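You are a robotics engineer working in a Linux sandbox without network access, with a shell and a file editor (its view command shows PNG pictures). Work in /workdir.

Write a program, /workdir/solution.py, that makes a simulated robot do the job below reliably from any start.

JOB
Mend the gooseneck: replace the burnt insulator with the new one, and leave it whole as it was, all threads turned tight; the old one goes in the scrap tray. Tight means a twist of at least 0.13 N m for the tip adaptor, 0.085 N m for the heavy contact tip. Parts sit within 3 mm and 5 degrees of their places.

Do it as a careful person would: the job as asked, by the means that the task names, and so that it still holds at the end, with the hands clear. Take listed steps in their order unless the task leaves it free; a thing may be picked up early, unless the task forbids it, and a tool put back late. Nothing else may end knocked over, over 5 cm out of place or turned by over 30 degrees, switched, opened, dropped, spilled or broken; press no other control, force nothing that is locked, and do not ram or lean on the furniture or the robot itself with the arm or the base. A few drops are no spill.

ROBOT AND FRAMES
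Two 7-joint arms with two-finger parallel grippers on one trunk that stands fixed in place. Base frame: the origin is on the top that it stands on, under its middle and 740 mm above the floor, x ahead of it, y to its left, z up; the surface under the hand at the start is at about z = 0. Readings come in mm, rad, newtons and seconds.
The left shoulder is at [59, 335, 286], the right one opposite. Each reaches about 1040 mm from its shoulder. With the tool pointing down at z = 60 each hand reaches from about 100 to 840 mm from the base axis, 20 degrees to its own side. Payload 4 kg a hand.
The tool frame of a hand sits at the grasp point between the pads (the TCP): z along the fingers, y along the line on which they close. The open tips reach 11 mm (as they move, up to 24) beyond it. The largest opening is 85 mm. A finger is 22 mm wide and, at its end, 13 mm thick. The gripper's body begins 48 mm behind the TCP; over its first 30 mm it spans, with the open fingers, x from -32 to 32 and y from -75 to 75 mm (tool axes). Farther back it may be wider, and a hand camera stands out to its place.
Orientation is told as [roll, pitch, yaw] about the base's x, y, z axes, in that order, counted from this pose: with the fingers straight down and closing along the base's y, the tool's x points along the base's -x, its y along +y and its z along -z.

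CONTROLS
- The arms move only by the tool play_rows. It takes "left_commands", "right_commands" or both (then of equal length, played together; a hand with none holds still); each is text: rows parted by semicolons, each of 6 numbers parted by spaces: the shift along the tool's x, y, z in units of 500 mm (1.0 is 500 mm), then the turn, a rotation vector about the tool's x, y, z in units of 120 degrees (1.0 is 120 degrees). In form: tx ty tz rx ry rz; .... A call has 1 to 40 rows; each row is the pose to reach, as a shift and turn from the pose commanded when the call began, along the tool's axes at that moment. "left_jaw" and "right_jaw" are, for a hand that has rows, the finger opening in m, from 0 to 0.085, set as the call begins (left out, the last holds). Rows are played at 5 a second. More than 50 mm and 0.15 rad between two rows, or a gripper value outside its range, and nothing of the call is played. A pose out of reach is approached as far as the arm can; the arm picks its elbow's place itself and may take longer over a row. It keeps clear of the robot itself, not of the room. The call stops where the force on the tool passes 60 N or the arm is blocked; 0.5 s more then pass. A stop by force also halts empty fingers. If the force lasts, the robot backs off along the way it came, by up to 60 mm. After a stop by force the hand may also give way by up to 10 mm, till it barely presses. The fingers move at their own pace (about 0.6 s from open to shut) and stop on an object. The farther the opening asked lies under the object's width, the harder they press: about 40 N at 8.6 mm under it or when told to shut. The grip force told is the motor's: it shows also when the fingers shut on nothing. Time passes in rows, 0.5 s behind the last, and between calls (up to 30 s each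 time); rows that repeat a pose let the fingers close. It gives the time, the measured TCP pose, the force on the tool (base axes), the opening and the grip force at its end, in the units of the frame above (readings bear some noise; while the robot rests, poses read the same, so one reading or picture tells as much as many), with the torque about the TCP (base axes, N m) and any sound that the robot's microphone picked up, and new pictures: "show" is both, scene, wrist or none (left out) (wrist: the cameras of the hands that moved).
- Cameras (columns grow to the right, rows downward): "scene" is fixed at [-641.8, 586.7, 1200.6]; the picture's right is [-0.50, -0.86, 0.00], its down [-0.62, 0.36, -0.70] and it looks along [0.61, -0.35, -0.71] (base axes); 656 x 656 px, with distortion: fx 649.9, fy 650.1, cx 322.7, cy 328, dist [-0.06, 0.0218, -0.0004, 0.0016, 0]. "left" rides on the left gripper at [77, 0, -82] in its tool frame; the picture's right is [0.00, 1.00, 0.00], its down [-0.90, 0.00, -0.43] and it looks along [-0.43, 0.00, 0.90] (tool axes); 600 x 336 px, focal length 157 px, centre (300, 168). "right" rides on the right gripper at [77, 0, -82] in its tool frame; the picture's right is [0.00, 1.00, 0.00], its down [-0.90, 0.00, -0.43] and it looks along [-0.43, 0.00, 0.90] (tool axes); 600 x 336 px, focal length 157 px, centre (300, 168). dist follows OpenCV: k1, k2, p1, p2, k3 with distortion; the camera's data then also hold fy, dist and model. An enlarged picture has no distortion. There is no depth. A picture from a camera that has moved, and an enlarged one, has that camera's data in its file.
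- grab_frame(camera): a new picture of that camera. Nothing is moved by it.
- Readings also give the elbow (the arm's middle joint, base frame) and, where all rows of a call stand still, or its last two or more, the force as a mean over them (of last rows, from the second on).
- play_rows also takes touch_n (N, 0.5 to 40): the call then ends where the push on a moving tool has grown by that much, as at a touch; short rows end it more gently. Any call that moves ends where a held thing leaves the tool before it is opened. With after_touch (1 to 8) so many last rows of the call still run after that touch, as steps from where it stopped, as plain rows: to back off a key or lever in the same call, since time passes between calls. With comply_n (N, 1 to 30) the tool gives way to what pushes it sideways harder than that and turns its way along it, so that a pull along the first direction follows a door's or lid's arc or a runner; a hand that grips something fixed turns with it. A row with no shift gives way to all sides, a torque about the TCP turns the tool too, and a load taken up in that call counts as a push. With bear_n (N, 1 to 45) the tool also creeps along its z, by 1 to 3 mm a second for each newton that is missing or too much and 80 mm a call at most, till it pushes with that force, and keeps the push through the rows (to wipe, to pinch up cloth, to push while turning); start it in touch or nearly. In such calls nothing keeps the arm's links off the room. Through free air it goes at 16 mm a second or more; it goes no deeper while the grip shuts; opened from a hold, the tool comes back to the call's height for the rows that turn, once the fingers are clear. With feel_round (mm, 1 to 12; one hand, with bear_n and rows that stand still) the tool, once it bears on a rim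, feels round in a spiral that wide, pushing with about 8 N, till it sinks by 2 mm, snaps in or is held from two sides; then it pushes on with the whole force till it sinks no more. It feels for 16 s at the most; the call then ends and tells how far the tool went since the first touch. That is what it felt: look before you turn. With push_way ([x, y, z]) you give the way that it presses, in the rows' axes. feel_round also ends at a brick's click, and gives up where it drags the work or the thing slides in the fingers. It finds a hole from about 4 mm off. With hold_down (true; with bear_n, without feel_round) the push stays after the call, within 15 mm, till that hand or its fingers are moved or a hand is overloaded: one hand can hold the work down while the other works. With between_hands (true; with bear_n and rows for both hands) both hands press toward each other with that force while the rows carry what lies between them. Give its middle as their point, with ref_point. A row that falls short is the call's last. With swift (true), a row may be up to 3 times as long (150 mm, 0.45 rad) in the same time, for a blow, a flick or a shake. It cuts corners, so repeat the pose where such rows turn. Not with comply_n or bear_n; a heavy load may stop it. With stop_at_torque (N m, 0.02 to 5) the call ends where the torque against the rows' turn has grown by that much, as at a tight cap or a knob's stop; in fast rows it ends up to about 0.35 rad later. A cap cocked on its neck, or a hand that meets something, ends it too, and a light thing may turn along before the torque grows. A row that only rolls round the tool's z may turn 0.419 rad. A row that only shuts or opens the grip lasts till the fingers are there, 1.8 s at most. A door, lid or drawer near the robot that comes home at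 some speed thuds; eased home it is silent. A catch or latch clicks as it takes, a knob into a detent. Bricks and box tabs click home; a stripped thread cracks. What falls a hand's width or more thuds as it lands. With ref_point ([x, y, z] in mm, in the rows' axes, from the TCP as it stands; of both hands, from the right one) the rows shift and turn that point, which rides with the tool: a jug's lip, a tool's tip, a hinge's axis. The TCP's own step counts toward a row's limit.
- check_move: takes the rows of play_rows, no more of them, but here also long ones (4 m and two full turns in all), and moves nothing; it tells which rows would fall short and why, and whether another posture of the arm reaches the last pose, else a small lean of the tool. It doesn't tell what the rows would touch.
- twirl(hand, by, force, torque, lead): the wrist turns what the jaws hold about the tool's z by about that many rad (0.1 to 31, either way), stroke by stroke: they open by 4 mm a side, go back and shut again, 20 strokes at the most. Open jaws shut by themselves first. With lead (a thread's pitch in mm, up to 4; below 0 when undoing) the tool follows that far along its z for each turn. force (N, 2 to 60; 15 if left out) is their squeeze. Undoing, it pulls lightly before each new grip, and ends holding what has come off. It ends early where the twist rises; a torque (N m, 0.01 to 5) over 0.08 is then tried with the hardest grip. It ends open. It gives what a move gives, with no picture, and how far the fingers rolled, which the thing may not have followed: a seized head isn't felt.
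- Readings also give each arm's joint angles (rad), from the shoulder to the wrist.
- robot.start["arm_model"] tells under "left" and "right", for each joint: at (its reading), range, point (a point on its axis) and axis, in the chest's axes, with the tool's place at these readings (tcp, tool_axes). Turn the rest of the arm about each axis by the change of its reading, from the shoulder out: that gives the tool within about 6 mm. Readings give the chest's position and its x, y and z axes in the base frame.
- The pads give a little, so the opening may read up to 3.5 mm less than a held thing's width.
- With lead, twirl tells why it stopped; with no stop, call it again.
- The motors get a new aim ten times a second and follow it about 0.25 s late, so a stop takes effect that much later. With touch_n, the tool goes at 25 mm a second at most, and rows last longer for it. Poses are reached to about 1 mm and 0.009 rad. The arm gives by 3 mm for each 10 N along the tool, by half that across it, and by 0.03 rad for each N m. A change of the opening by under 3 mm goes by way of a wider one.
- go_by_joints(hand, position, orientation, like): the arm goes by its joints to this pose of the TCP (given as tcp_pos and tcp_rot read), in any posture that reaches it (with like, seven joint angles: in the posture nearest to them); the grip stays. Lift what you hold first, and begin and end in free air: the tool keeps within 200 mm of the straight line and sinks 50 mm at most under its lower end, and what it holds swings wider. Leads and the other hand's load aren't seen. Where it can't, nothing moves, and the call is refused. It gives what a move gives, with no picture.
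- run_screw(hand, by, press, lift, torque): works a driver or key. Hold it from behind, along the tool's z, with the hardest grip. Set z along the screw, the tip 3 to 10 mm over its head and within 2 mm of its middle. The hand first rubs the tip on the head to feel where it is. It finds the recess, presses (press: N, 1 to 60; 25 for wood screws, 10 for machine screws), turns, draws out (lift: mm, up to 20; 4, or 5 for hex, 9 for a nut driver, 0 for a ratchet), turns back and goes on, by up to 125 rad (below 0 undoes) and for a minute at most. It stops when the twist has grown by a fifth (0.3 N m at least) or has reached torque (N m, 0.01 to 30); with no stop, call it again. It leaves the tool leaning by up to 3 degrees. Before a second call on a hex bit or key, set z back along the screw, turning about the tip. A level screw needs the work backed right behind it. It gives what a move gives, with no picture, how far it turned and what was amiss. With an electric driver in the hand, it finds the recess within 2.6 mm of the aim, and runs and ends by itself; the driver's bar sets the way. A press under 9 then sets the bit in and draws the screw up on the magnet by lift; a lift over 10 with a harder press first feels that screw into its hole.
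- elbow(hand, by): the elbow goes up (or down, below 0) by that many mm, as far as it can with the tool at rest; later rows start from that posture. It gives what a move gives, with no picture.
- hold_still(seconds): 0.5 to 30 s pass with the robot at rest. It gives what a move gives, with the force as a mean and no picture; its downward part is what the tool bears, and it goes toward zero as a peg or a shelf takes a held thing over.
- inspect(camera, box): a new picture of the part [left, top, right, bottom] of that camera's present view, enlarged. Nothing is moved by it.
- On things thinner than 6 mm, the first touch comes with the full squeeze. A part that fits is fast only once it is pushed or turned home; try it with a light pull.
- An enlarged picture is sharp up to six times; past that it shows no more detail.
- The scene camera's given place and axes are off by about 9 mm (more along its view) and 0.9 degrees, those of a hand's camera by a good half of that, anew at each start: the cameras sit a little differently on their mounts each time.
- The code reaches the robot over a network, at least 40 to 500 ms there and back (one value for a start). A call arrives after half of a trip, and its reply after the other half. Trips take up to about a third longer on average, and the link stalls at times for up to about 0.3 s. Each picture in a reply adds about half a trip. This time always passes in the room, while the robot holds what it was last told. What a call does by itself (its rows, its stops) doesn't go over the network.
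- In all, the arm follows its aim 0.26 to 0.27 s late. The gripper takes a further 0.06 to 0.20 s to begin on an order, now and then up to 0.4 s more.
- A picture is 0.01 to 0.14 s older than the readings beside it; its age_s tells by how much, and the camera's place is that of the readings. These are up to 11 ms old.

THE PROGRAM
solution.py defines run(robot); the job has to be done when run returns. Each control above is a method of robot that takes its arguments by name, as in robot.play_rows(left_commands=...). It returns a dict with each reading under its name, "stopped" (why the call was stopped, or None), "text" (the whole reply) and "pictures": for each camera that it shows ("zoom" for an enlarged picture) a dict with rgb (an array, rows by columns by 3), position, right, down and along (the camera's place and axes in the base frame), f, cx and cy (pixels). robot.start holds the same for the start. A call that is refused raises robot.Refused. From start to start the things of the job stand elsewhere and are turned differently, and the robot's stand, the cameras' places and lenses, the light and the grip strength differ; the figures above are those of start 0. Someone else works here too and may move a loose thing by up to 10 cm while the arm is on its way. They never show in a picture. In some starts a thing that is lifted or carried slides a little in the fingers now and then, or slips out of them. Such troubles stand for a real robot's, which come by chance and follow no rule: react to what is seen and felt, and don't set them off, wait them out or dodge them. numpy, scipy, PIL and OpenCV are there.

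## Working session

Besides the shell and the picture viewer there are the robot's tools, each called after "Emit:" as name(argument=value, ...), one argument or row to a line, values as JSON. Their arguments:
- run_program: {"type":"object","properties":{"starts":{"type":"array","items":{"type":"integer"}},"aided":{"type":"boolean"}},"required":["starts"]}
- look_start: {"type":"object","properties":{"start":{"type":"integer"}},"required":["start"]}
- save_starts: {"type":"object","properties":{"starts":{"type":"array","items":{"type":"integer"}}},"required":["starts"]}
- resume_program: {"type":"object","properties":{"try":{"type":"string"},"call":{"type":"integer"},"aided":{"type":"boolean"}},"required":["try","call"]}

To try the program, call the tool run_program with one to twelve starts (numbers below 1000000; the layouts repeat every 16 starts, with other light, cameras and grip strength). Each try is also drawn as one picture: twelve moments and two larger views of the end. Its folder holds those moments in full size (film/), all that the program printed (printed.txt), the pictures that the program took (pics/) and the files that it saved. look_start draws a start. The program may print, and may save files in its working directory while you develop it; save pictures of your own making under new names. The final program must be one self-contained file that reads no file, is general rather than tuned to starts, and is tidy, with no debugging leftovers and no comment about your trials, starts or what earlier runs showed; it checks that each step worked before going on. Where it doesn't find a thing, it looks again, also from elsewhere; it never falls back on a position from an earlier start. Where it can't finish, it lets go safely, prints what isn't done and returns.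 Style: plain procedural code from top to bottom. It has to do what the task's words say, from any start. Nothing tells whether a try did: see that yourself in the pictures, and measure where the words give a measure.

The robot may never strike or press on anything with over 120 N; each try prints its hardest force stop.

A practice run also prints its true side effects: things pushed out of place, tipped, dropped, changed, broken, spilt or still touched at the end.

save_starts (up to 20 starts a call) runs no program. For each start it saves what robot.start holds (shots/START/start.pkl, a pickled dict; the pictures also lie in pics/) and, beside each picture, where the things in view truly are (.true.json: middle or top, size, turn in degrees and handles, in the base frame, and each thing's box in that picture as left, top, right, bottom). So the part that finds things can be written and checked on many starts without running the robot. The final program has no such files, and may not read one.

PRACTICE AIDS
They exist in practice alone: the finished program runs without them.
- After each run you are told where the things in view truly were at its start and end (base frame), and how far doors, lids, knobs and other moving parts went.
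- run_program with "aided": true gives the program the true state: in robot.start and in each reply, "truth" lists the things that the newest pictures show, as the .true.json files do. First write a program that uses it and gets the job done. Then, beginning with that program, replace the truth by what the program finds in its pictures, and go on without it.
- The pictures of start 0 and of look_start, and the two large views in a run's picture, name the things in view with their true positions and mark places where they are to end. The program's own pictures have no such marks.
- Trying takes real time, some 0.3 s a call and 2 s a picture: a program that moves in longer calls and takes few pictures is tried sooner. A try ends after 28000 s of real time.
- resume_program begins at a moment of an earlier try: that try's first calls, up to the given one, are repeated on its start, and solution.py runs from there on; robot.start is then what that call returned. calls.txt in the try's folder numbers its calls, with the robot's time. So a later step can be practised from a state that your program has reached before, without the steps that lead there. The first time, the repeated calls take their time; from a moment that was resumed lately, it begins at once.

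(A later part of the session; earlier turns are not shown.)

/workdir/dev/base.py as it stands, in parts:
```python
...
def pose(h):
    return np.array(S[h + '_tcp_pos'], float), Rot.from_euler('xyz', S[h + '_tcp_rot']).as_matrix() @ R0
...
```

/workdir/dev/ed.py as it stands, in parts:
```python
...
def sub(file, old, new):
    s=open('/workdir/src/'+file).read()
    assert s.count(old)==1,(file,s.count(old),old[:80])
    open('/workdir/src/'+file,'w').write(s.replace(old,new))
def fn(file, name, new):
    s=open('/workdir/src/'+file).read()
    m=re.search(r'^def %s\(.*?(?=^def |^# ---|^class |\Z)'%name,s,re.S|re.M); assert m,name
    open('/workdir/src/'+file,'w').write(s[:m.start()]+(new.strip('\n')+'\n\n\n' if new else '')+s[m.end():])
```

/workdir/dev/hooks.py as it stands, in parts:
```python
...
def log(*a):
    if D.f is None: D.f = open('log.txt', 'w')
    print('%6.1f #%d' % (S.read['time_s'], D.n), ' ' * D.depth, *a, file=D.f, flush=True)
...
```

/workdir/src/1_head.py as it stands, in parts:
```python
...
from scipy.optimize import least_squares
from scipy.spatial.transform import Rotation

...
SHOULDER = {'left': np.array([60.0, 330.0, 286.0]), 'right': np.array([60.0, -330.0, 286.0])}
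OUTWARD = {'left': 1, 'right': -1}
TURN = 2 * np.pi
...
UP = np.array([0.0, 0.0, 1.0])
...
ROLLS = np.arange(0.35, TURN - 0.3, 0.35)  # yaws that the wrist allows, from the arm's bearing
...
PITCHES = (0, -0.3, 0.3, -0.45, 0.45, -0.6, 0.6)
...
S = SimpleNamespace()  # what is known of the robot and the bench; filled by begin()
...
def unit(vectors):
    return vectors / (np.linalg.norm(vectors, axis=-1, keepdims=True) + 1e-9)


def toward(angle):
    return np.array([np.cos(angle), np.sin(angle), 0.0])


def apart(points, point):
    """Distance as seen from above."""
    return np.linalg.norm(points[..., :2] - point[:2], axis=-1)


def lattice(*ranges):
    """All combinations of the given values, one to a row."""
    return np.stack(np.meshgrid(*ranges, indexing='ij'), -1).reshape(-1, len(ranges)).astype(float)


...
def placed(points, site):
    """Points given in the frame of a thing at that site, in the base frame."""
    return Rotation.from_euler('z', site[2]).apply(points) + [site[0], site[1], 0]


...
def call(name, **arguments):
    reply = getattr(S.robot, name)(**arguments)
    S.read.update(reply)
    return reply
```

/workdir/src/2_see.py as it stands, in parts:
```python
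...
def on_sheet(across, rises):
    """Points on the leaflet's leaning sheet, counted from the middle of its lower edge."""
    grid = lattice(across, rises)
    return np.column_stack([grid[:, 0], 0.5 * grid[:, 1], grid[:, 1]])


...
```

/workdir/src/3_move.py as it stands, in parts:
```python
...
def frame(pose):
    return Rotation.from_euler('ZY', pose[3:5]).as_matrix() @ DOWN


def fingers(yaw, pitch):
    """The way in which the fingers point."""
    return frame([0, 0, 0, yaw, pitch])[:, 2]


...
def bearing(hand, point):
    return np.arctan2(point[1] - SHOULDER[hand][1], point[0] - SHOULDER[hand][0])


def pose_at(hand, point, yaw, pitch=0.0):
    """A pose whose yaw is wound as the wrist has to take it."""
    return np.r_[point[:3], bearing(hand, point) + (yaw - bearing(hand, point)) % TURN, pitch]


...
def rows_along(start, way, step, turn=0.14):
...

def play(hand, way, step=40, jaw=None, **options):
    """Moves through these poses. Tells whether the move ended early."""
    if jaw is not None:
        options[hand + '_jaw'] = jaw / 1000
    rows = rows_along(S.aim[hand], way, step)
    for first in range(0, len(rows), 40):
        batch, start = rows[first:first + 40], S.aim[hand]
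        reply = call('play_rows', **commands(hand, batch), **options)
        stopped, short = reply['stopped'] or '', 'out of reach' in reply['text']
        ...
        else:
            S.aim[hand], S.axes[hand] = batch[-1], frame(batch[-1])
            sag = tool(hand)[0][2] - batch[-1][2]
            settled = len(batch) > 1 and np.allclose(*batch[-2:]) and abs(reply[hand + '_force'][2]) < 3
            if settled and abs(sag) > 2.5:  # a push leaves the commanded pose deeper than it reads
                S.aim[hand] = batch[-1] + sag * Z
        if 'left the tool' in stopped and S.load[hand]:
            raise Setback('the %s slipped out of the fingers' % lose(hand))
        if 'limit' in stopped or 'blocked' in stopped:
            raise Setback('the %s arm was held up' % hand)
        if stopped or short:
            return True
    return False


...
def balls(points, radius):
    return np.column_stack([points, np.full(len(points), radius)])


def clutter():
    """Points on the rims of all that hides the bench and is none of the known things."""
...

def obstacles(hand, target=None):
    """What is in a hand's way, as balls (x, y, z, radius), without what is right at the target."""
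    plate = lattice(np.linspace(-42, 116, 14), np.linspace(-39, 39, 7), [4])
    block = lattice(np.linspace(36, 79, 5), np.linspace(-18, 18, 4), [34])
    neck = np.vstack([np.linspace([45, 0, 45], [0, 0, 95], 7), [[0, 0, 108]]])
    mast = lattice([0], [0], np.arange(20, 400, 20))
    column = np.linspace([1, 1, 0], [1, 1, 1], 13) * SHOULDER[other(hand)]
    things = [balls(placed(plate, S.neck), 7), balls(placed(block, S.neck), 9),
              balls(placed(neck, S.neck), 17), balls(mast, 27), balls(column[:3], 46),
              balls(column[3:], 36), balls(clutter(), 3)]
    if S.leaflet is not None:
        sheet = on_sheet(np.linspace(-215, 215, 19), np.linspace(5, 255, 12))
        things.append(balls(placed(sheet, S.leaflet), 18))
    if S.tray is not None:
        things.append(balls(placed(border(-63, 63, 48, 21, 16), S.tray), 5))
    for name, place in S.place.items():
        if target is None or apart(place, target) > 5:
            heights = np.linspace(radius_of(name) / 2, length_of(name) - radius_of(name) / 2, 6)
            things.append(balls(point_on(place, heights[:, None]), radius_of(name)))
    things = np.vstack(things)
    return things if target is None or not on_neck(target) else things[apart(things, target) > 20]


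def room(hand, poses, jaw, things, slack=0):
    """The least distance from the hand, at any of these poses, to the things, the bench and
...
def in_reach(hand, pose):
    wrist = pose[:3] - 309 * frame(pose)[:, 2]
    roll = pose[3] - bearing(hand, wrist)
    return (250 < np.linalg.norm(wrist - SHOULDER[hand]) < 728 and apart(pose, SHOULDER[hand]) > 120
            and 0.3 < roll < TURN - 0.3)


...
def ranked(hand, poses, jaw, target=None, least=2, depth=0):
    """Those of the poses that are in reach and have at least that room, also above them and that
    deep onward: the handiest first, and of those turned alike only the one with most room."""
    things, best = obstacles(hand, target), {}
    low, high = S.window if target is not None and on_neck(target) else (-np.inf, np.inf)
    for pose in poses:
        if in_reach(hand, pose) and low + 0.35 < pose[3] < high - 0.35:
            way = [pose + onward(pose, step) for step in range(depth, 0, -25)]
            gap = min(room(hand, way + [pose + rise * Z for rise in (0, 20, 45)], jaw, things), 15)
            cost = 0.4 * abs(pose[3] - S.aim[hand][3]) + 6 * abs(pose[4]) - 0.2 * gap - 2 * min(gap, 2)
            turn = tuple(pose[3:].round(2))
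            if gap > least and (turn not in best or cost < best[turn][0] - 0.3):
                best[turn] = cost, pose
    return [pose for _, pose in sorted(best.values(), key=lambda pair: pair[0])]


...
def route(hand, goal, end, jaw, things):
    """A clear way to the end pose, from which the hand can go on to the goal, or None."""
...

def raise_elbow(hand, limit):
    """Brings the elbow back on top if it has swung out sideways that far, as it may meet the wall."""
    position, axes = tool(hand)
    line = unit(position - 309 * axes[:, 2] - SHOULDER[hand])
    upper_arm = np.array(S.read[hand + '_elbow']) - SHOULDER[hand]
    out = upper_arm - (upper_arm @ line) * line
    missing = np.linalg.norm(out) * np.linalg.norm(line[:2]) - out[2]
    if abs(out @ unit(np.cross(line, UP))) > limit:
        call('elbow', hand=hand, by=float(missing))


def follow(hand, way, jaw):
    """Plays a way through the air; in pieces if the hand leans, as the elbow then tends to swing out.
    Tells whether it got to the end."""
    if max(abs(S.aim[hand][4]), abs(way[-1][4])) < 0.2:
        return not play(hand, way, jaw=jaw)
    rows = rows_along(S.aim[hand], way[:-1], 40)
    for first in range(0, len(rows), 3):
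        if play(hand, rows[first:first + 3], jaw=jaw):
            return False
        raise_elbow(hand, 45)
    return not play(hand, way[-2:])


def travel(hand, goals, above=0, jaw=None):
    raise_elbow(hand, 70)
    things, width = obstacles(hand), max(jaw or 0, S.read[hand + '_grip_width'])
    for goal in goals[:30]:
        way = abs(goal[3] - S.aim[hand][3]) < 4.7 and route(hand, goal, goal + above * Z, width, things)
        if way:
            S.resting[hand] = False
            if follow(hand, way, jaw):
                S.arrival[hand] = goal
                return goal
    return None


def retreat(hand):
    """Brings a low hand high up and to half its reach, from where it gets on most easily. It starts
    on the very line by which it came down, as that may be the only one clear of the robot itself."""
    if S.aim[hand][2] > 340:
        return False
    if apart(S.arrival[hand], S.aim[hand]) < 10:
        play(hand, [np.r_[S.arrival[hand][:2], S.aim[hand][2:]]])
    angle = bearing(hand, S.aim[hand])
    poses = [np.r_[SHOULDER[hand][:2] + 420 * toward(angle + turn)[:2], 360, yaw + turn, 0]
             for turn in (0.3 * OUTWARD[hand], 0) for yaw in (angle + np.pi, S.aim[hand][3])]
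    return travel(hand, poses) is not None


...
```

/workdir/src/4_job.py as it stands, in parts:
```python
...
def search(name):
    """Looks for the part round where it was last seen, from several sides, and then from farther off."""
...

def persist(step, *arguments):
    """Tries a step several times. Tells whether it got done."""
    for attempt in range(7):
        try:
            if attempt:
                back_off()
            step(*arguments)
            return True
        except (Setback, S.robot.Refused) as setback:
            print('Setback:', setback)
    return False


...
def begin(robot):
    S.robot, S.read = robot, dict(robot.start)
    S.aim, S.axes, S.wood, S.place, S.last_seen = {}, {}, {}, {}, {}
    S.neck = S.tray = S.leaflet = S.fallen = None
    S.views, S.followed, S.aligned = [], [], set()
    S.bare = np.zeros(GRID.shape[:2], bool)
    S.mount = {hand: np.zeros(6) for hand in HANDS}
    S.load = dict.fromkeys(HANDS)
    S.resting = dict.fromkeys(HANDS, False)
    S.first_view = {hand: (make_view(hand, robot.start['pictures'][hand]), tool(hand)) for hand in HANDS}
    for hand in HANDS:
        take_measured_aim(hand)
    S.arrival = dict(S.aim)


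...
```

```bash
cd /workdir; grep -c "leant on" runs/047*/log.txt; grep -v "refine" runs/047_start11/log.txt | grep -v "\[0\]" | awk '{l[NR]=$0} /held up/{if(!h)h=NR} END{for(i=h-22;i<h+26;i++) print l[i]}' | sed -E 's/ +/ /g; s/would fall short: row [0-9, ]+\(/(/' | cut -c1-300; dev/lg 047_start11 | grep leaflet
```

```text
runs/047_start11/log.txt:33
runs/047_start13/log.txt:2
runs/047_start14/log.txt:0
runs/047_start3/log.txt:0
runs/047_start4/log.txt:0
runs/047_start5/log.txt:0
 163.2 #116 . l [ 263.3 -140.8 99.7] [ 0. -0.55 -0.8 ] F [-0.5, 0.5, 0.0] Mz 0.01 w 43.6 e-2 J1.3,0.6,0.0,2.1,1.6,0.2,1.1 {'left_jaw': 0.043} 
 164.4 #117 . l [ 263.3 -140.9 100.1] [ 0. -0.55 -0.8 ] F [0.2, 0.0, 0.1] Mz 0.03 w 43.6 e3 J1.3,0.6,0.0,2.1,1.6,0.2,1.1 
 164.4 #117 = go left [3] 72 43 -> [ 263.67 -140.87 28.21 -0.8 -0.55]
 166.1 #120 . l [ 263.3 -140.9 100. ] [ 0. -0.55 -0.8 ] F [-0.6, 0.4, -0.6] Mz 0.0 w 43.6 e-2 J1.3,0.6,0.0,2.1,1.6,0.2,1.1 
 167.3 #121 . l [ 264.9 -141.6 100. ] [ 0. -0.55 -0.8 ] F [0.8, -0.5, 0.0] Mz -0.03 w 43.6 e-1 J1.3,0.6,0.0,2.1,1.6,0.2,1.1 
 171.6 #122 . l [ 264.5 -140.5 28.6] [ 0. -0.55 -0.8 ] F [-0.1, -0.3, 0.1] Mz 0.01 w 43.6 e-42 J1.2,0.8,-0.2,2.1,2.1,0.4,0.6 {'touch_n': 3} 
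 171.6 #122 = lower left [ 263.92 -140.87 28.21 -0.8 -0.55] 0 4 -> 0.0
 172.8 #123 . l [ 264.4 -140.5 28.5] [ 0. -0.55 -0.8 ] F [0.0, 0.1, 0.1] Mz -0.01 w 27.4 e-41 J1.2,0.8,-0.2,2.1,2.1,0.4,0.6 {'left_jaw': 0.0} 
 174.8 #124 . l [ 265.1 -141.4 62.6] [ 0. -0.55 -0.8 ] F [-0.1, 0.4, -1.7] Mz 0.02 w 27.4 e-20 J1.3,0.7,-0.1,2.1,2.0,0.3,0.7 
 174.8 #124 > set_down left left
 177.6 #126 . l [ 263.7 -146.5 68.7] [-0. -0.31 -0.71] F [0.6, -0.6, -1.6] Mz 0.0 w 27.4 e-59 J1.1,0.7,-0.3,1.9,0.8,0.5,1.9 
 178.8 #127 . l [ 263.2 -146.6 68.8] [-0. -0.31 -0.71] F [0.4, 0.8, -1.5] Mz 0.01 w 27.4 e-48 J1.1,0.7,-0.2,1.9,0.7,0.5,1.9 {'hand': 'left', 'by': 6.290689238091375} 
 180.2 #128 . l [ 263. -155.1 78. ] [ 0. 0.06 -0.56] F [-0.1, -0.4, -2.6] Mz -0.01 w 27.4 e-91 J0.9,0.8,-0.5,1.5,0.4,1.0,2.2 
 181.7 #129 . l [ 262.9 -154.6 77.2] [ 0. 0.05 -0.56] F [-0.1, -0.4, -1.0] Mz 0.01 w 27.4 e-45 J1.0,0.8,-0.2,1.5,0.2,0.9,2.4 {'hand': 'left', 'by': 17.924724957945074} 
 183.1 #130 . l [ 262. -163.9 86.5] [ 0. 0.41 -0.41] F [-0.6, -0.5, -2.3] Mz 0.02 w 27.4 e-50 J0.9,1.0,-0.3,1.1,-0.0,1.4,2.4 
 184.3 #131 . l [ 262.1 -163.7 86.6] [ 0. 0.41 -0.41] F [-0.3, 0.5, -0.5] Mz -0.01 w 27.4 e-33 J0.9,1.0,-0.2,1.1,-0.1,1.4,2.5 {'hand': 'left', 'by': 7.120075023408418} 
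 185.6 #132 . l [ 260.7 -172.9 94.5] [ 0. 0.78 -0.27] F [0.0, 0.0, -1.7] Mz -0.01 w 27.4 e-39 J0.9,1.3,-0.3,0.7,-0.2,1.8,2.4 
 187.0 #133 . l [ 260.8 -178.2 101.3] [-0.01 1.02 -0.17] F [-0.2, -0.5, -0.7] Mz 0.0 w 27.4 e-30 J0.8,1.4,-0.4,0.4,-0.4,2.0,2.3 ['the left upper arm leant on something, up to 12 N']
 188.1 #134 . l [ 260.8 -178.2 101.2] [-0.01 1.02 -0.17] F [0.5, 0.6, -1.1] Mz 0.02 w 27.4 e-30 J0.8,1.4,-0.4,0.4,-0.4,2.0,2.3 ['the left upper arm leant on something, up to 11 N']
 188.1 #134 = go left [1] 45 -> [ 259.07 -177.41 55.41 -0.17 1.02]
 189.3 #135 . l [ 258.5 -177.2 100.6] [-0. 1.02 -0.17] F [-0.5, 0.5, -1.8] Mz -0.01 w 27.4 e-30 J0.8,1.4,-0.4,0.4,-0.4,2.0,2.3 ['the left upper arm leant on something, up to 11 N']
 194.2 #136 . l [ 266.8 -175.8 88.5] [-0.03 0.99 -0.19] F [0.2, 0.6, -1.8] Mz 0.0 w 27.4 e-32 J0.8,1.4,-0.3,0.4,-0.4,2.0,2.3 {'touch_n': 3} ['the left upper arm leant on something, up to 37 N', 'stopped in row 17 (left hand): the arm was blocked (upper arm on something outside); the commanded pose i
 194.2 #136 SETBACK the left arm was held up
 194.2 #136 > back_off
 196.5 #137 . l [ 268.5 -175.5 173.3] [-0.02 0.99 -0.17] F [-0.4, -0.3, -1.1] Mz 0.0 w 27.4 e-68 J0.7,1.4,-1.0,0.4,0.1,2.1,2.0 ['left hand out of reach, approached as far as the arm can: row 8 (row 8: joint 6 at its end (1 is at the shoulder); short by 11.0 mm and 0.01', 'the left upper arm leant on
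 196.5 #137 > set_down left left
 198.4 #139 . l [ 263.8 -177.9 127.8] [-0. 1. -0.16] F [-0.6, 0.3, -2.4] Mz 0.02 w 27.4 e-66 J0.7,1.5,-0.9,0.4,0.1,2.0,2.1 ['the left upper arm leant on something, up to 25 N']
 200.5 #140 . l [ 264. -178. 127.1] [-0. 1. -0.16] F [1.0, -0.6, -1.5] Mz 0.0 w 27.4 e-62 J0.7,1.5,-0.9,0.4,0.0,2.0,2.1 {'hand': 'left', 'by': 34.490709902315345} ['the left upper arm leant on something, up to 21 N']
 201.7 #141 . l [ 263.8 -179.6 111.3] [-0.01 1. -0.18] F [-0.3, -0.3, -0.7] Mz -0.01 w 27.4 e-60 J0.7,1.5,-0.8,0.4,0.1,2.0,2.1 ['the left upper arm leant on something, up to 59 N']
 203.8 #142 . l [ 259. -178. 101.1] [ 0. 1.02 -0.17] F [-0.8, -0.6, -1.8] Mz 0.0 w 27.4 e-25 J0.8,1.4,-0.3,0.4,-0.4,2.0,2.3 {'hand': 'left', 'by': 28.64118247737676} ['the left upper arm leant on something, up to 58 N']
 204.9 #143 . l [ 260.1 -178.3 90.8] [ 0. 1.02 -0.17] F [0.8, 0.6, -2.2] Mz 0.02 w 27.4 e-25 J0.8,1.5,-0.3,0.4,-0.4,2.0,2.3 ['the left upper arm leant on something, up to 7 N']
 204.9 #143 = go left [1] 45 -> [ 259.07 -177.41 55.41 -0.17 1.02]
 206.1 #144 . l [ 258.8 -177.2 89.9] [ 0. 1.02 -0.17] F [-0.1, 0.4, -0.7] Mz -0.01 w 27.4 e-28 J0.8,1.4,-0.3,0.4,-0.4,2.0,2.3 ['the left upper arm leant on something, up to 6 N']
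 210.5 #145 . l [ 267.4 -175.1 82. ] [-0.02 0.99 -0.18] F [-0.4, 0.1, -0.6] Mz -0.02 w 27.4 e-29 J0.8,1.4,-0.3,0.4,-0.4,2.0,2.3 {'touch_n': 3} ['the left upper arm leant on something, up to 38 N', 'stopped in row 15 (left hand): the arm was blocked (upper arm on something outside); the commanded pos
 210.5 #145 SETBACK the left arm was held up
 210.5 #145 > back_off
 212.9 #146 . l [ 266.8 -173.7 171.4] [ 0. 0.99 -0.17] F [-0.7, -0.2, -1.1] Mz 0.02 w 27.4 e-61 J0.7,1.4,-0.9,0.4,0.0,2.1,2.1 ['left hand out of reach, approached as far as the arm can: row 8 (row 8: joint 6 at its end (1 is at the shoulder); short by 6.0 mm and 0.0 r']
 212.9 #146 > set_down left left
 214.8 #148 . l [ 261.6 -175.7 124.4] [-0.01 1.01 -0.17] F [0.2, 0.5, -2.1] Mz 0.02 w 27.4 e-65 J0.7,1.5,-0.9,0.5,0.0,2.0,2.1 
 217.1 #149 . l [ 262. -175.8 124.6] [-0.01 1.01 -0.17] F [-0.1, -0.6, -1.9] Mz 0.01 w 27.4 e-65 J0.7,1.4,-0.8,0.5,0.0,2.0,2.1 {'hand': 'left', 'by': 31.668105415631025} 
 218.3 #150 . l [ 262.9 -179.1 106.9] [-0.02 1.01 -0.18] F [-0.2, 0.2, -1.8] Mz 0.02 w 27.4 e-62 J0.7,1.5,-0.8,0.4,0.0,2.0,2.2 ['the left upper arm leant on something, up to 35 N']
 220.5 #151 . l [ 260.1 -178.5 101.2] [-0.01 1.02 -0.17] F [0.6, 0.2, -2.3] Mz 0.0 w 27.4 e-18 J0.8,1.4,-0.2,0.4,-0.6,2.0,2.3 {'hand': 'left', 'by': 30.065825251796554} ['the left upper arm leant on something, up to 34 N']
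 221.7 #152 . l [ 260.2 -178.5 94.7] [-0.01 1.02 -0.17] F [0.4, -0.4, -1.3] Mz -0.01 w 27.4 e-17 J0.8,1.4,-0.2,0.4,-0.5,2.0,2.3 
 221.7 #152 = go left [1] 45 -> [ 259.07 -177.41 55.41 -0.17 1.02]
 222.8 #153 . l [ 258. -177.7 94.7] [-0.01 1.02 -0.17] F [0.7, 0.6, -1.6] Mz 0.0 w 27.4 e-19 J0.8,1.4,-0.2,0.5,-0.5,2.0,2.3 
 228.1 #154 . l [ 265.5 -177.6 75.8] [-0.04 1. -0.19] F [0.3, 0.4, -0.7] Mz 0.0 w 27.4 e-18 J0.8,1.4,-0.2,0.4,-0.5,2.0,2.4 {'touch_n': 3} ['the left upper arm leant on something, up to 39 N', 'stopped in row 20 (left hand): the arm was blocked (upper arm on something outside); the commanded pose is 
 228.1 #154 SETBACK the left arm was held up
 228.1 #154 > back_off
  62.5 #49   = find_leaflet [9] -> [260.   -25.     5.76] T([309.0, 54.0, 133.0] tilt 0 yaw -30.0 @43)
```

View /workdir/runs/047_start11/film.png

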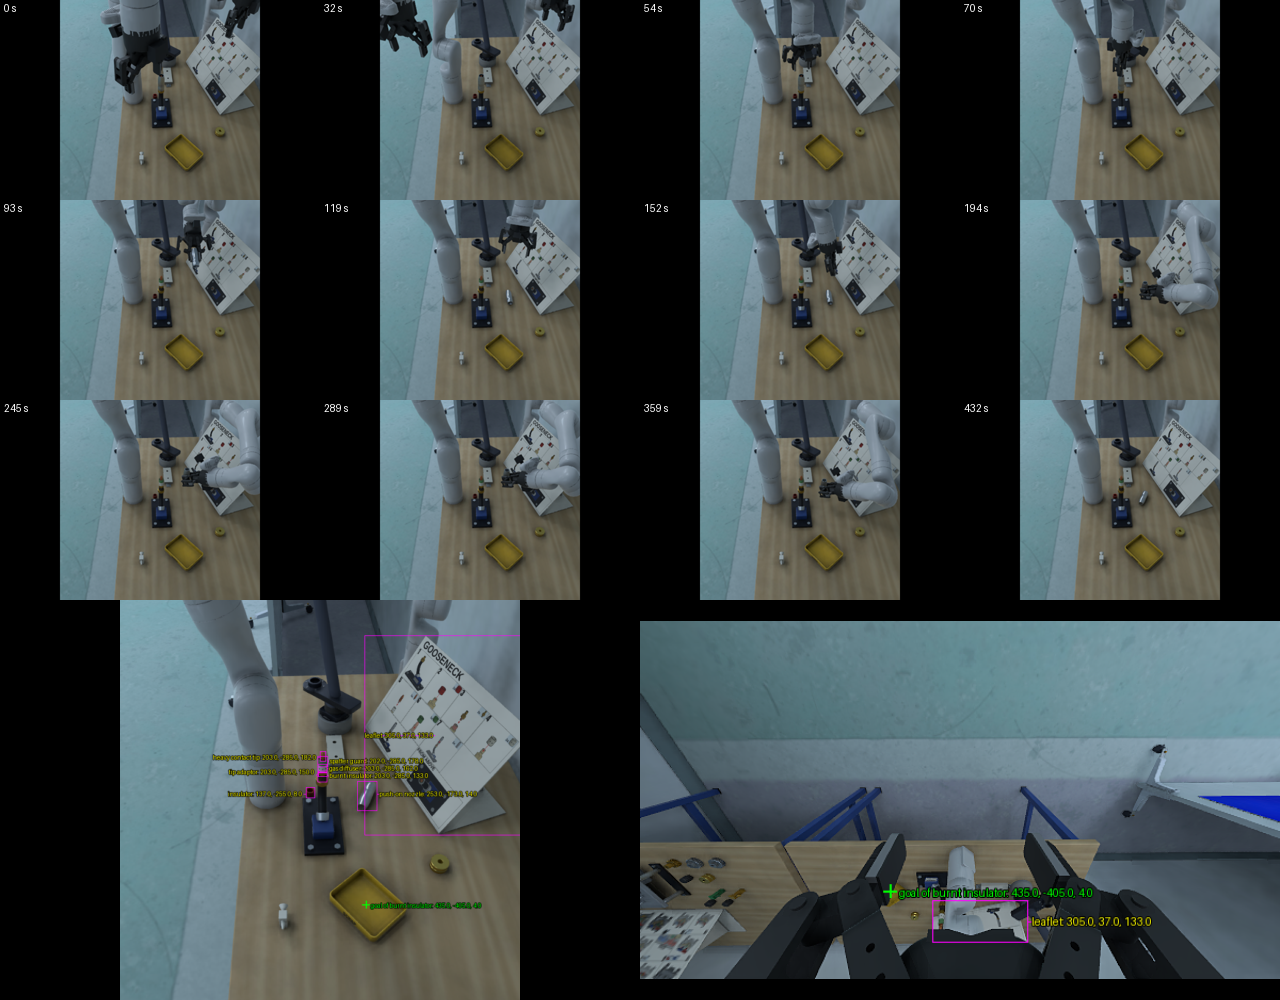

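```bash
cd /workdir; grep -B3 -A2 "leant on" runs/047_start13/log.txt | grep -v refine| sed -E 's/ +/ /g' | cut -c1-220; cat > /tmp/cal.py <<'E'
import re,glob,numpy as np
exec(open('/workdir/src/1_head.py').read()); exec(open('/workdir/src/2_see.py').read()); exec(open('/workdir/src/3_move.py').read())
from scipy.spatial.distance import cdist
def links(hand,pose):
    wrist = pose[:3] - 309 * frame(pose)[:, 2]
    line=wrist-SHOULDER[hand]; span=np.linalg.norm(line); u=unit(line)
    along=min((span**2+421**2-314**2)/(2*span),421)
    elbow=SHOULDER[hand]+along*u+np.sqrt(421**2-along**2)*unit(UP-u[2]*u)
    return np.vstack([np.linspace(SHOULDER[hand],elbow,12),np.linspace(elbow,wrist,10)])
for f in sorted(glob.glob('/workdir/runs/04[0-7]*/log.txt')):
    t=open(f).read()
    m=re.search(r'find_leaflet \[\d+\] -> \[([^\]]*)\]',t)
    if not m: continue
    site=np.array(m.group(1).split(),float)
    sheet=placed(on_sheet(np.linspace(-215,215,19),np.linspace(5,255,12)),site)
    v=[];p=[];le=[]
    for l in t.split('\n'):
        m=re.search(r'\. ([lr]) \[([^\]]*)\] \[([^\]]*)\]',l)
        if not m: continue
        hand='left' if m.group(1)=='l' else 'right'
        pos=np.array(m.group(2).split(),float); rot=np.array(m.group(3).split(),float)
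        d=cdist(links(hand,np.r_[pos,rot[2],rot[1]]),sheet).min()
        (le if 'leant' in l else v if abs(rot[1])<0.1 else p).append(d)
    if min(v+p+le)<140: print(f[14:-8],'vertical %.0f'%min(v),'pitched %.0f'%min(p or [999]),'leant',np.round(le[:6]),np.round(max(le or [0])))
E
python3 /tmp/cal.py
```

```text
 233.9 #241 . l [ -86.2 -150.5 82.7] [ 0. -0.34 -0.03] F [1.3, 0.3, 0.5] Mz 0.02 w 35.1 e-135 J1.7,0.9,-0.7,1.5,0.9,1.3,0.5 {'hand': 'left', 'by': 42.98647070768922} ['left hand out of reach, approached as far as the arm
 236.1 #242 . l [ -87.4 -148.1 82.5] [-0.01 -0.46 -0.41] F [0.4, 0.2, 0.2] Mz -0.01 w 35.1 e-206 J1.6,1.1,-1.1,1.6,1.3,1.5,0.5 {'left_jaw': 0.0356} 
 237.1 #243 . l [ -87.3 -148.2 82.5] [-0.01 -0.46 -0.41] F [-0.1, -0.4, 0.9] Mz 0.0 w 35.1 e-206 J1.6,1.1,-1.1,1.6,1.3,1.5,0.5 {'hand': 'left', 'by': 102.76912684365487} ['left hand out of reach, approached as far as the
 239.5 #244 . l [ -88. -145.8 83.4] [-0. -0.55 -0.65] F [0.9, 0.1, 0.1] Mz 0.0 w 35.1 e-267 J1.5,1.3,-1.5,1.7,1.7,1.9,0.6 {'left_jaw': 0.0356} ['the left upper arm leant on something, up to 10 N']
 240.5 #245 . l [ -88.1 -145.9 83.6] [-0. -0.55 -0.65] F [0.1, -0.2, -0.2] Mz -0.02 w 35.1 e-267 J1.5,1.3,-1.5,1.7,1.7,1.9,0.6 {'hand': 'left', 'by': 212.8203086986108} ['left hand out of reach, approached as far as the 
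 241.6 #246 . l [ -88.1 -145.9 83.5] [-0. -0.55 -0.65] F [0.3, 0.5, 0.4] Mz -0.05 w 35.1 e-267 J1.5,1.3,-1.5,1.7,1.7,1.9,0.6 
--
 247.9 #251 . l [ -88.7 -145.1 27.8] [-0. -0.55 -0.64] F [-0.2, -0.1, -0.1] Mz -0.03 w 35.1 e-260 J1.5,1.4,-1.3,1.8,1.7,1.7,0.5 {'touch_n': 3} 
 247.9 #251 = lower left [ -89.29 -144.52 28.21 -0.64 -0.55] 0 4 -> 0.0
 249.2 #252 . l [ -88.7 -145.3 27.6] [-0. -0.55 -0.64] F [-0.5, 1.0, -0.5] Mz -0.01 w 19.8 e-260 J1.5,1.4,-1.3,1.8,1.7,1.7,0.5 {'left_jaw': 0.0} 
 251.6 #253 . l [ -88.8 -145.2 63.5] [-0. -0.55 -0.64] F [0.1, -0.9, -0.1] Mz 0.01 w 19.8 e-261 J1.5,1.3,-1.4,1.8,1.6,1.8,0.6 ['the left upper arm leant on something, up to 22 N']
 251.6 #253 > set_down left left
 251.6 #253 = go left [0] 45 -> None
040_start100 vertical 138 pitched 60 leant [] 0
040_start101 vertical 170 pitched 105 leant [] 0
040_start103 vertical 109 pitched 81 leant [] 0
040_start107 vertical 102 pitched 82 leant [] 0
040_start109 vertical 87 pitched 75 leant [] 0
040_start110 vertical 139 pitched 87 leant [] 0
040_start111 vertical 136 pitched 338 leant [] 0
041_start11 vertical 129 pitched 140 leant [] 0
041_start14 vertical 129 pitched 85 leant [] 0
041_start15 vertical 125 pitched 126 leant [] 0
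041_start3 vertical 123 pitched 110 leant [] 0
042_start15 vertical 124 pitched 308 leant [] 0
042_start4 vertical 145 pitched 65 leant [] 0
042_start5 vertical 173 pitched 110 leant [] 0
043_start15 vertical 114 pitched 144 leant [] 0
043_start4 vertical 145 pitched 59 leant [] 0
043_start5 vertical 170 pitched 125 leant [195.] 195.0
046_start7 vertical 103 pitched 80 leant [] 0
047_start11 vertical 129 pitched 59 leant [60. 60. 62. 57. 75. 69.] 75.0
047_start13 vertical 93 pitched 73 leant [137. 137.] 137.0
047_start14 vertical 132 pitched 82 leant [] 0
047_start4 vertical 165 pitched 78 leant [] 0
047_start5 vertical 173 pitched 107 leant [] 0
```

```bash
cd /workdir; for f in runs/047*/log.txt; do echo $f $(grep "'by'" $f | grep -oE " e-?[0-9]+" | tr -d ' e-' | sort -n | tail -8 | tr '\n' ' '); done; dev/lg 040_start100 | grep -A12 "scrap_burnt" | grep -v refine; dev/lg 040_start109 | grep -A12 "scrap_burnt" | grep -v refine
cat >> /tmp/cal.py <<'E'
print('----')
for name,tray in (('040_start100',(442,-482)),('040_start109',(424,-359)),('040_start103',(420,-362)),('040_start107',(435,-405)),('040_start101',(518,-395)),('040_start110',(433,-331))):
    t=open('/workdir/runs/%s/log.txt'%name).read()
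    site=np.array(re.search(r'find_leaflet \[\d+\] -> \[([^\]]*)\]',t).group(1).split(),float)
    sheet=placed(on_sheet(np.linspace(-215,215,19),np.linspace(5,255,12)),site)
    tray=np.array(tray,float); out={}
    for yaw,pitch in lattice(bearing('left',tray)+ROLLS,PITCHES):
        pose=pose_at('left',np.r_[tray,14]-18*fingers(yaw,pitch),yaw,pitch)
        if in_reach('left',pose): out.setdefault(round(abs(pitch),2),[]).append(int(cdist(links('left',pose),sheet).min()))
    print(name,out)
E
python3 /tmp/cal.py | sed -n '/----/,$p'
```

```text
runs/047_start11/log.txt 47 47 48 52 55 62 65 127
runs/047_start13/log.txt 121 135 165 165 181 206 261 267
runs/047_start14/log.txt 51 51 52 52 56 58 58 63
runs/047_start3/log.txt 27 46 48 48
runs/047_start4/log.txt 46 47 47 58
runs/047_start5/log.txt 54 57
 233.6 #140  > scrap_burnt_insulator
 233.6 #140   > grab burnt insulator left
 239.2 #143    = go left [8] 55 36.0 -> [ 203.31 -285.44  151.5     3.91    0.  ]
 244.8 #148    = lower left [ 203.31 -285.44  151.5     3.91    0.  ] 0 4 -> 0.0
 251.5 #152   = go left [5] 90 -> [ 443.88 -469.9    28.86    4.82   -0.6 ]
 259.8 #155   = lower left [ 443.88 -469.9    28.86    4.82   -0.6 ] 8 3 -> 1.8
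 259.8 #155   > release left [ 445.27 -484.99    4.      0.      0.  ]
 262.4 #159  > put_on new insulator
 262.4 #159   > grab new insulator left
 267.5 #161    = go left [5] 55 36.0 -> [ 200.   -195.     26.5     4.64    0.  ]
 234.5 #137  > scrap_burnt_insulator
 234.5 #137   > grab burnt insulator left
 240.9 #141    = go left [8] 55 36.0 -> [ 202.11 -284.8   151.5     3.91    0.  ]
 246.5 #146    = lower left [ 202.11 -284.8   151.5     3.91    0.  ] 0 4 -> 0.0
 253.4 #150   = go left [29] 90 -> [ 426.02 -349.78   31.2     4.52   -0.3 ]
 261.6 #153   = lower left [ 426.02 -349.78   31.2     4.52   -0.3 ] 8 3 -> 1.2
 261.6 #153   > release left [ 422.49 -357.23    4.      0.      0.  ]
 264.3 #157  > put_on new insulator
 264.3 #157   > grab new insulator left
 264.3 #157    = go left [0] 55 36.0 -> None
----
040_start100 {np.float64(0.6): [75, 61, 82, 74, 62]}
040_start109 {np.float64(0.3): [76, 68, 71, 78, 79, 76, 67, 71, 78], np.float64(0.45): [87, 78, 60, 67, 82, 89, 90, 87, 78, 59, 68, 83, 89], np.float64(0.6): [92, 83, 65, 74, 78, 90, 95, 92, 83, 64, 74, 78, 91]}
040_start103 {np.float64(0.3): [96, 90, 78, 91, 96, 96, 90, 79, 91], np.float64(0.45): [107, 102, 89, 64, 90, 101, 106, 107, 102, 89, 65, 90, 101], np.float64(0.6): [113, 109, 98, 68, 94, 105, 111, 112, 109, 97, 69, 95, 105]}
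040_start107 {np.float64(0.45): [81, 63, 63, 80, 85, 80, 63, 64, 80], np.float64(0.6): [91, 79, 78, 91, 94, 91, 79, 79, 91]}
040_start101 {np.float64(0.45): [100, 84, 100, 99, 84], np.float64(0.6): [122, 110, 67, 105, 119, 122, 110, 69, 105]}
040_start110 {np.float64(0.3): [120, 116, 106, 85, 103, 113, 119, 120, 116, 106, 86, 103, 113], np.float64(0.45): [132, 129, 118, 89, 110, 122, 130, 132, 128, 118, 90, 110, 123], np.float64(0.6): [137, 135, 126, 89, 112, 126, 134, 137, 135, 125, 90, 112, 126]}
```

```bash
cd /workdir; cat > /tmp/e.py <<'E'
exec(open('dev/ed.py').read())
M, J = '3_move.py', '4_job.py'
sub('1_head.py', 'from scipy.spatial.transform', 'from scipy.spatial.distance import cdist\nfrom scipy.spatial.transform')
sub('1_head.py', "OUTWARD = {", "UPPER_ARM, FOREARM, HAND = 421, 314, 309  # from joint to joint, and on to the TCP\nOUTWARD = {")
sub(M, '''    if S.leaflet is not None:
        sheet = on_sheet(np.linspace(-215, 215, 19), np.linspace(5, 255, 12))
        things.append(balls(placed(sheet, S.leaflet), 18))
''', '')
sub(M, "balls(column[3:], 36), balls(clutter(), 3)]", "balls(column[3:], 36), balls(clutter(), 3), balls(leaflet_points(), 18)]")
sub(M, '''def obstacles(hand, target=None):''', '''def leaflet_points():
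    sheet = on_sheet(np.linspace(-215, 215, 19), np.linspace(5, 255, 12))
    return sheet[:0] if S.leaflet is None else placed(sheet, S.leaflet)


def obstacles(hand, target=None):''')
fn(M, 'in_reach', '''def wrist_of(pose):
    return pose[:3] - HAND * fingers(*pose[3:])


def high_elbow(hand, pose):
    """Where the elbow is at that pose if it stays on top."""
    line = wrist_of(pose) - SHOULDER[hand]
    span, line = np.linalg.norm(line), unit(line)
    along = np.clip((span ** 2 + UPPER_ARM ** 2 - FOREARM ** 2) / (2 * span), 0, UPPER_ARM)
    return SHOULDER[hand] + along * line + np.sqrt(UPPER_ARM ** 2 - along ** 2) * unit(UP - line[2] * line)


def arm_room(hand, pose, sheet):
    """The least distance from the arm's links to the leaflet, over which a stretched arm passes low."""
    links = np.linspace([SHOULDER[hand], wrist_of(pose)], high_elbow(hand, pose), 12).reshape(-1, 3)
    return cdist(links, sheet).min(initial=np.inf) - 68


def in_reach(hand, pose):
    roll = pose[3] - bearing(hand, wrist_of(pose))
    return (250 < np.linalg.norm(wrist_of(pose) - SHOULDER[hand]) < 728
            and apart(pose, SHOULDER[hand]) > 120 and 0.3 < roll < TURN - 0.3)
''')
sub(M, "    things, best = obstacles(hand, target), {}\n", "    things, sheet, best = obstacles(hand, target), leaflet_points(), {}\n")
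sub(M, '''            gap = min(room(hand, way + [pose + rise * Z for rise in (0, 20, 45)], jaw, things), 15)
''', '''            way += [pose + rise * Z for rise in (0, 20, 45)]
            gap = min(room(hand, way, jaw, things), arm_room(hand, way[0], sheet), 15)
''')
fn(M, 'raise_elbow', '''def elbow_swing(hand):
    """How far the elbow has swung out sideways."""
    sideways = toward(bearing(hand, wrist_of(S.aim[hand])) + np.pi / 2)
    return abs((S.read[hand + '_elbow'] - SHOULDER[hand]) @ sideways)


def raise_elbow(hand, limit):
    """Brings the elbow back on top if it has swung out that far, as it may meet the wall."""
    if elbow_swing(hand) > limit:
        missing = high_elbow(hand, S.aim[hand])[2] - S.read[hand + '_elbow'][2]
        call('elbow', hand=hand, by=float(max(missing, 5)))
''')
fn(M, 'follow', '''def follow(hand, way, jaw):
    """Plays a way through the air; in pieces if the hand leans, as the elbow then tends to swing out.
    Turns back if it stays out. Tells whether it got to the end."""
    if max(abs(S.aim[hand][4]), abs(way[-1][4])) < 0.2:
        return not play(hand, way, jaw=jaw)
    rows = [S.aim[hand]] + rows_along(S.aim[hand], way[:-1], 40)
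    limit = max(elbow_swing(hand) + 20, 120)
    for first in range(1, len(rows), 3):
        if play(hand, rows[first:first + 3], jaw=jaw):
            return False
        raise_elbow(hand, 45)
        if elbow_swing(hand) > limit:
            play(hand, rows[first + 1::-1])
            return False
    return not play(hand, way[-2:])
''')
fn(M, 'travel', '''def travel(hand, goals, above=0, jaw=None):
    raise_elbow(hand, 70)
    things, width = obstacles(hand), max(jaw or 0, S.read[hand + '_grip_width'])
    for goal in [goal for goal in goals if not barred(hand, goal)][:30]:
        way = abs(goal[3] - S.aim[hand][3]) < 4.7 and route(hand, goal, goal + above * Z, width, things)
        if way:
            S.resting[hand], S.goal[hand] = False, goal
            if follow(hand, way, jaw):
                return goal
    return None
''')
sub(M, '''    if apart(S.arrival[hand], S.aim[hand]) < 10:
        play(hand, [np.r_[S.arrival[hand][:2], S.aim[hand][2:]]])''', '''    if apart(S.goal[hand], S.aim[hand]) < 10:
        play(hand, [np.r_[S.goal[hand][:2], S.aim[hand][2:]]])''')
sub(J, "    S.arrival = dict(S.aim)", "    S.goal = dict(S.aim)")
sub(M, '''        if 'limit' in stopped or 'blocked' in stopped:
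            raise''', '''        leant = 'leant on' in reply['text'] and not barred(hand, S.goal[hand])
        if leant or 'limit' in stopped or 'blocked' in stopped:
            S.barred.append((hand, S.goal[hand]))
            raise''')
sub(M, '''def play(hand, way,''', '''def barred(hand, goal):
    """Whether the arm was held up, in this step of the job, at or on its way to such a goal."""
    return any(arm == hand and np.linalg.norm((goal - pose) * [1, 1, 1, 100, 100]) < 40
               for arm, pose in S.barred)


def play(hand, way,''')
sub(J, '''    """Tries a step several times. Tells whether it got done."""
''', '''    """Tries a step several times. Tells whether it got done."""
    S.barred = []
''')
E
python3 /tmp/e.py; awk 'length>110' src/*.py; grep -n "309\|arrival" src/*.py
sed -i 's/^def persist(step, \*arguments):/&\n    S.barred = []/' dev/rdrop.py
cat > /tmp/f.py <<'E'
FAULTS = {11: [('nozzle','low'), ('new insulator','low')], 13: [('head','low'), ('guard','low')], 4: [], 7: [('nozzle','low'), ('guard','low')], 1: [('nozzle','low'), ('head','low')]}
E
./mk.sh dev dev/starts.py /tmp/f.py dev/drop.py
```

```text
src/1_head.py:23:UPPER_ARM, FOREARM, HAND = 421, 314, 309  # from joint to joint, and on to the TCP
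```

Emit:
run_program(
  starts=[11,13,4,7,1],
  aided=true,
)

```text
start 11: the program ran to its end; ended at 863 s after 657 calls; force stops 0; side effects: none; picture: runs/048_start11/film.png
truly, at the start (base frame, mm): insulator middle [137.0, -255.0, 8.0], turned -146.0 degrees; heavy contact tip middle [203.0, -285.0, 182.0], turned -45.0 degrees; push-on nozzle middle [203.0, -285.0, 165.0], turned -45.0 degrees; scrap top [435.0, -405.0, 4.0], turned -6.0 degrees; leaflet middle [309.0, 54.0, 133.0], turned -30.0 degrees; inlet guide middle [337.0, -547.0, 20.0], turned -47.0 degrees; grooved drive roll middle [493.0, -221.0, 10.0], turned -51.0 degrees
truly, at the end (base frame, mm): insulator middle [203.0, -285.0, 133.0], turned -8.0 degrees; gas diffuser middle [203.0, -285.0, 162.0], turned 129.0 degrees; spatter guard middle [202.0, -285.0, 178.0], turned -63.0 degrees; heavy contact tip middle [203.0, -285.0, 182.0], turned 108.0 degrees; push-on nozzle middle [203.0, -285.0, 165.0], turned 40.0 degrees; burnt insulator middle [438.0, -411.0, 12.0], turned -29.0 degrees; scrap top [435.0, -405.0, 4.0], turned -6.0 degrees; leaflet middle [309.0, 54.0, 133.0], turned -30.0 degrees
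Setback: the nozzle slipped out of the fingers
Setback: the new insulator slipped out of the fingers
The gooseneck is mended.

start 13: the program ran to its end; ended at 1762 s after 2266 calls; force stops 0; side effects: none; picture: runs/048_start13/film.png
truly, at the start (base frame, mm): insulator middle [241.0, -220.0, 8.0], turned 135.0 degrees; heavy contact tip middle [203.0, -285.0, 182.0], turned -45.0 degrees; push-on nozzle middle [203.0, -285.0, 165.0], turned -45.0 degrees; scrap top [424.0, -359.0, 4.0], turned -40.0 degrees; leaflet middle [251.0, 27.0, 133.0], turned -42.0 degrees; inlet guide middle [337.0, -547.0, 20.0], turned -47.0 degrees; grooved drive roll middle [493.0, -221.0, 10.0], turned -51.0 degrees; scrap tray middle [424.0, -359.0, 13.0], turned -40.0 degrees
truly, at the end (base frame, mm): insulator middle [241.0, -220.0, 8.0], turned 135.0 degrees; gas diffuser middle [144.0, -347.0, 9.0], turned -144.0 degrees; spatter guard middle [370.0, -237.0, 7.0], turned -151.0 degrees; tip adaptor middle [137.0, -338.0, 10.0], turned -144.0 degrees; heavy contact tip middle [156.0, -364.0, 10.0], turned -144.0 degrees; push-on nozzle middle [181.0, -100.0, 40.0], turned 177.0 degrees; burnt insulator middle [203.0, -285.0, 133.0], turned -45.0 degrees; scrap top [424.0, -359.0, 4.0], turned -40.0 degrees; leaflet middle [251.0, 27.0, 133.0], turned -42.0 degrees
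Setback: the guard slipped out of the fingers
Setback: the head slipped out of the fingers
Setback: the head is not clearly seen
Setback: no hand can get at the head
Setback: the head is not clearly seen
Setback: the head is not to be seen
Setback: the head is not clearly seen
Setback: no hand can get at the head
Not done: unscrew the adaptor with diffuser and tip; put the burnt insulator in the scrap tray; put on the new insulator; set in the adaptor with diffuser and tip; turn the threads tight; put on the spatter guard; push on the nozzle.

start 4: the program ran to its end; ended at 637 s after 308 calls; force stops 0; side effects: none; picture: runs/048_start4/film.png
truly, at the start (base frame, mm): insulator middle [203.0, -194.0, 8.0], turned 160.0 degrees; heavy contact tip middle [203.0, -285.0, 182.0], turned -45.0 degrees; push-on nozzle middle [203.0, -285.0, 165.0], turned -45.0 degrees; scrap top [442.0, -482.0, 4.0], turned -56.0 degrees; leaflet middle [319.0, -28.0, 133.0], turned -41.0 degrees; inlet guide middle [337.0, -547.0, 20.0], turned -47.0 degrees; grooved drive roll middle [493.0, -221.0, 10.0], turned -51.0 degrees; scrap tray middle [442.0, -482.0, 13.0], turned -56.0 degrees
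truly, at the end (base frame, mm): spatter guard middle [203.0, -285.0, 178.0], turned 174.0 degrees; heavy contact tip middle [203.0, -285.0, 182.0], turned 106.0 degrees; push-on nozzle middle [203.0, -285.0, 165.0], turned -66.0 degrees; burnt insulator middle [451.0, -489.0, 12.0], turned -12.0 degrees; scrap top [442.0, -482.0, 4.0], turned -56.0 degrees; leaflet middle [319.0, -28.0, 133.0], turned -41.0 degrees
Setback: the guard slipped out of the fingers
The gooseneck is mended.

start 7: the program ran to its end; ended at 1616 s after 3025 calls; force stops 0; side effects: tr guard on the floor; picture: runs/048_start7/film.png
truly, at the start (base frame, mm): insulator middle [226.0, -198.0, 8.0], turned 55.0 degrees; heavy contact tip middle [203.0, -285.0, 182.0], turned -45.0 degrees; push-on nozzle middle [203.0, -285.0, 165.0], turned -45.0 degrees; scrap top [420.0, -362.0, 4.0], turned -15.0 degrees; leaflet middle [306.0, 50.0, 133.0], turned -39.0 degrees; grooved drive roll middle [493.0, -221.0, 10.0], turned -51.0 degrees; inlet guide middle [337.0, -547.0, 20.0], turned -47.0 degrees; scrap tray middle [420.0, -362.0, 13.0], turned -15.0 degrees
truly, at the end (base frame, mm): insulator middle [226.0, -198.0, 8.0], turned 55.0 degrees; gas diffuser middle [203.0, -285.0, 162.0], turned -45.0 degrees; tip adaptor middle [203.0, -285.0, 150.0], turned -45.0 degrees; heavy contact tip middle [203.0, -285.0, 182.0], turned -45.0 degrees; push-on nozzle middle [331.0, -270.0, 40.0], turned -126.0 degrees; burnt insulator middle [203.0, -285.0, 133.0], turned -45.0 degrees; scrap top [420.0, -362.0, 4.0], turned -15.0 degrees; leaflet middle [306.0, 50.0, 133.0], turned -39.0 degrees
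Setback: the nozzle slipped out of the fingers
Setback: the guard slipped out of the fingers
Setback: the guard is not to be seen
Setback: the guard is not to be seen
Setback: the guard is not to be seen
Setback: the guard is not to be seen
Setback: the guard is not to be seen
Setback: the guard is not to be seen
Not done: take off the spatter guard; loosen the tip adaptor; unscrew the adaptor with diffuser and tip; put the burnt insulator in the scrap tray; put on the new insulator; set in the adaptor with diffuser and tip; turn the threads tight; put on the spatter guard; push on the nozzle.

start 1: the program ran to its end; ended at 1113 s after 667 calls; force stops 0; side effects: none; picture: runs/048_start1/film.png
truly, at the start (base frame, mm): insulator middle [190.0, -135.0, 8.0], turned 34.0 degrees; push-on nozzle middle [108.0, -205.0, 165.0], turned 90.0 degrees; scrap top [72.0, 135.0, 4.0], turned 103.0 degrees; inlet guide middle [198.0, 75.0, 20.0], turned 88.0 degrees
truly, at the end (base frame, mm): spatter guard middle [108.0, -205.0, 178.0], turned 91.0 degrees; heavy contact tip middle [108.0, -205.0, 182.0], turned -101.0 degrees; push-on nozzle middle [108.0, -205.0, 165.0], turned -171.0 degrees; burnt insulator middle [74.0, 136.0, 12.0], turned 69.0 degrees; scrap top [72.0, 135.0, 4.0], turned 103.0 degrees; scrap tray middle [72.0, 135.0, 13.0], turned 103.0 degrees; inlet guide middle [198.0, 75.0, 20.0], turned 88.0 degrees
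Setback: the nozzle slipped out of the fingers
Setback: the head slipped out of the fingers
The gooseneck is mended.
```

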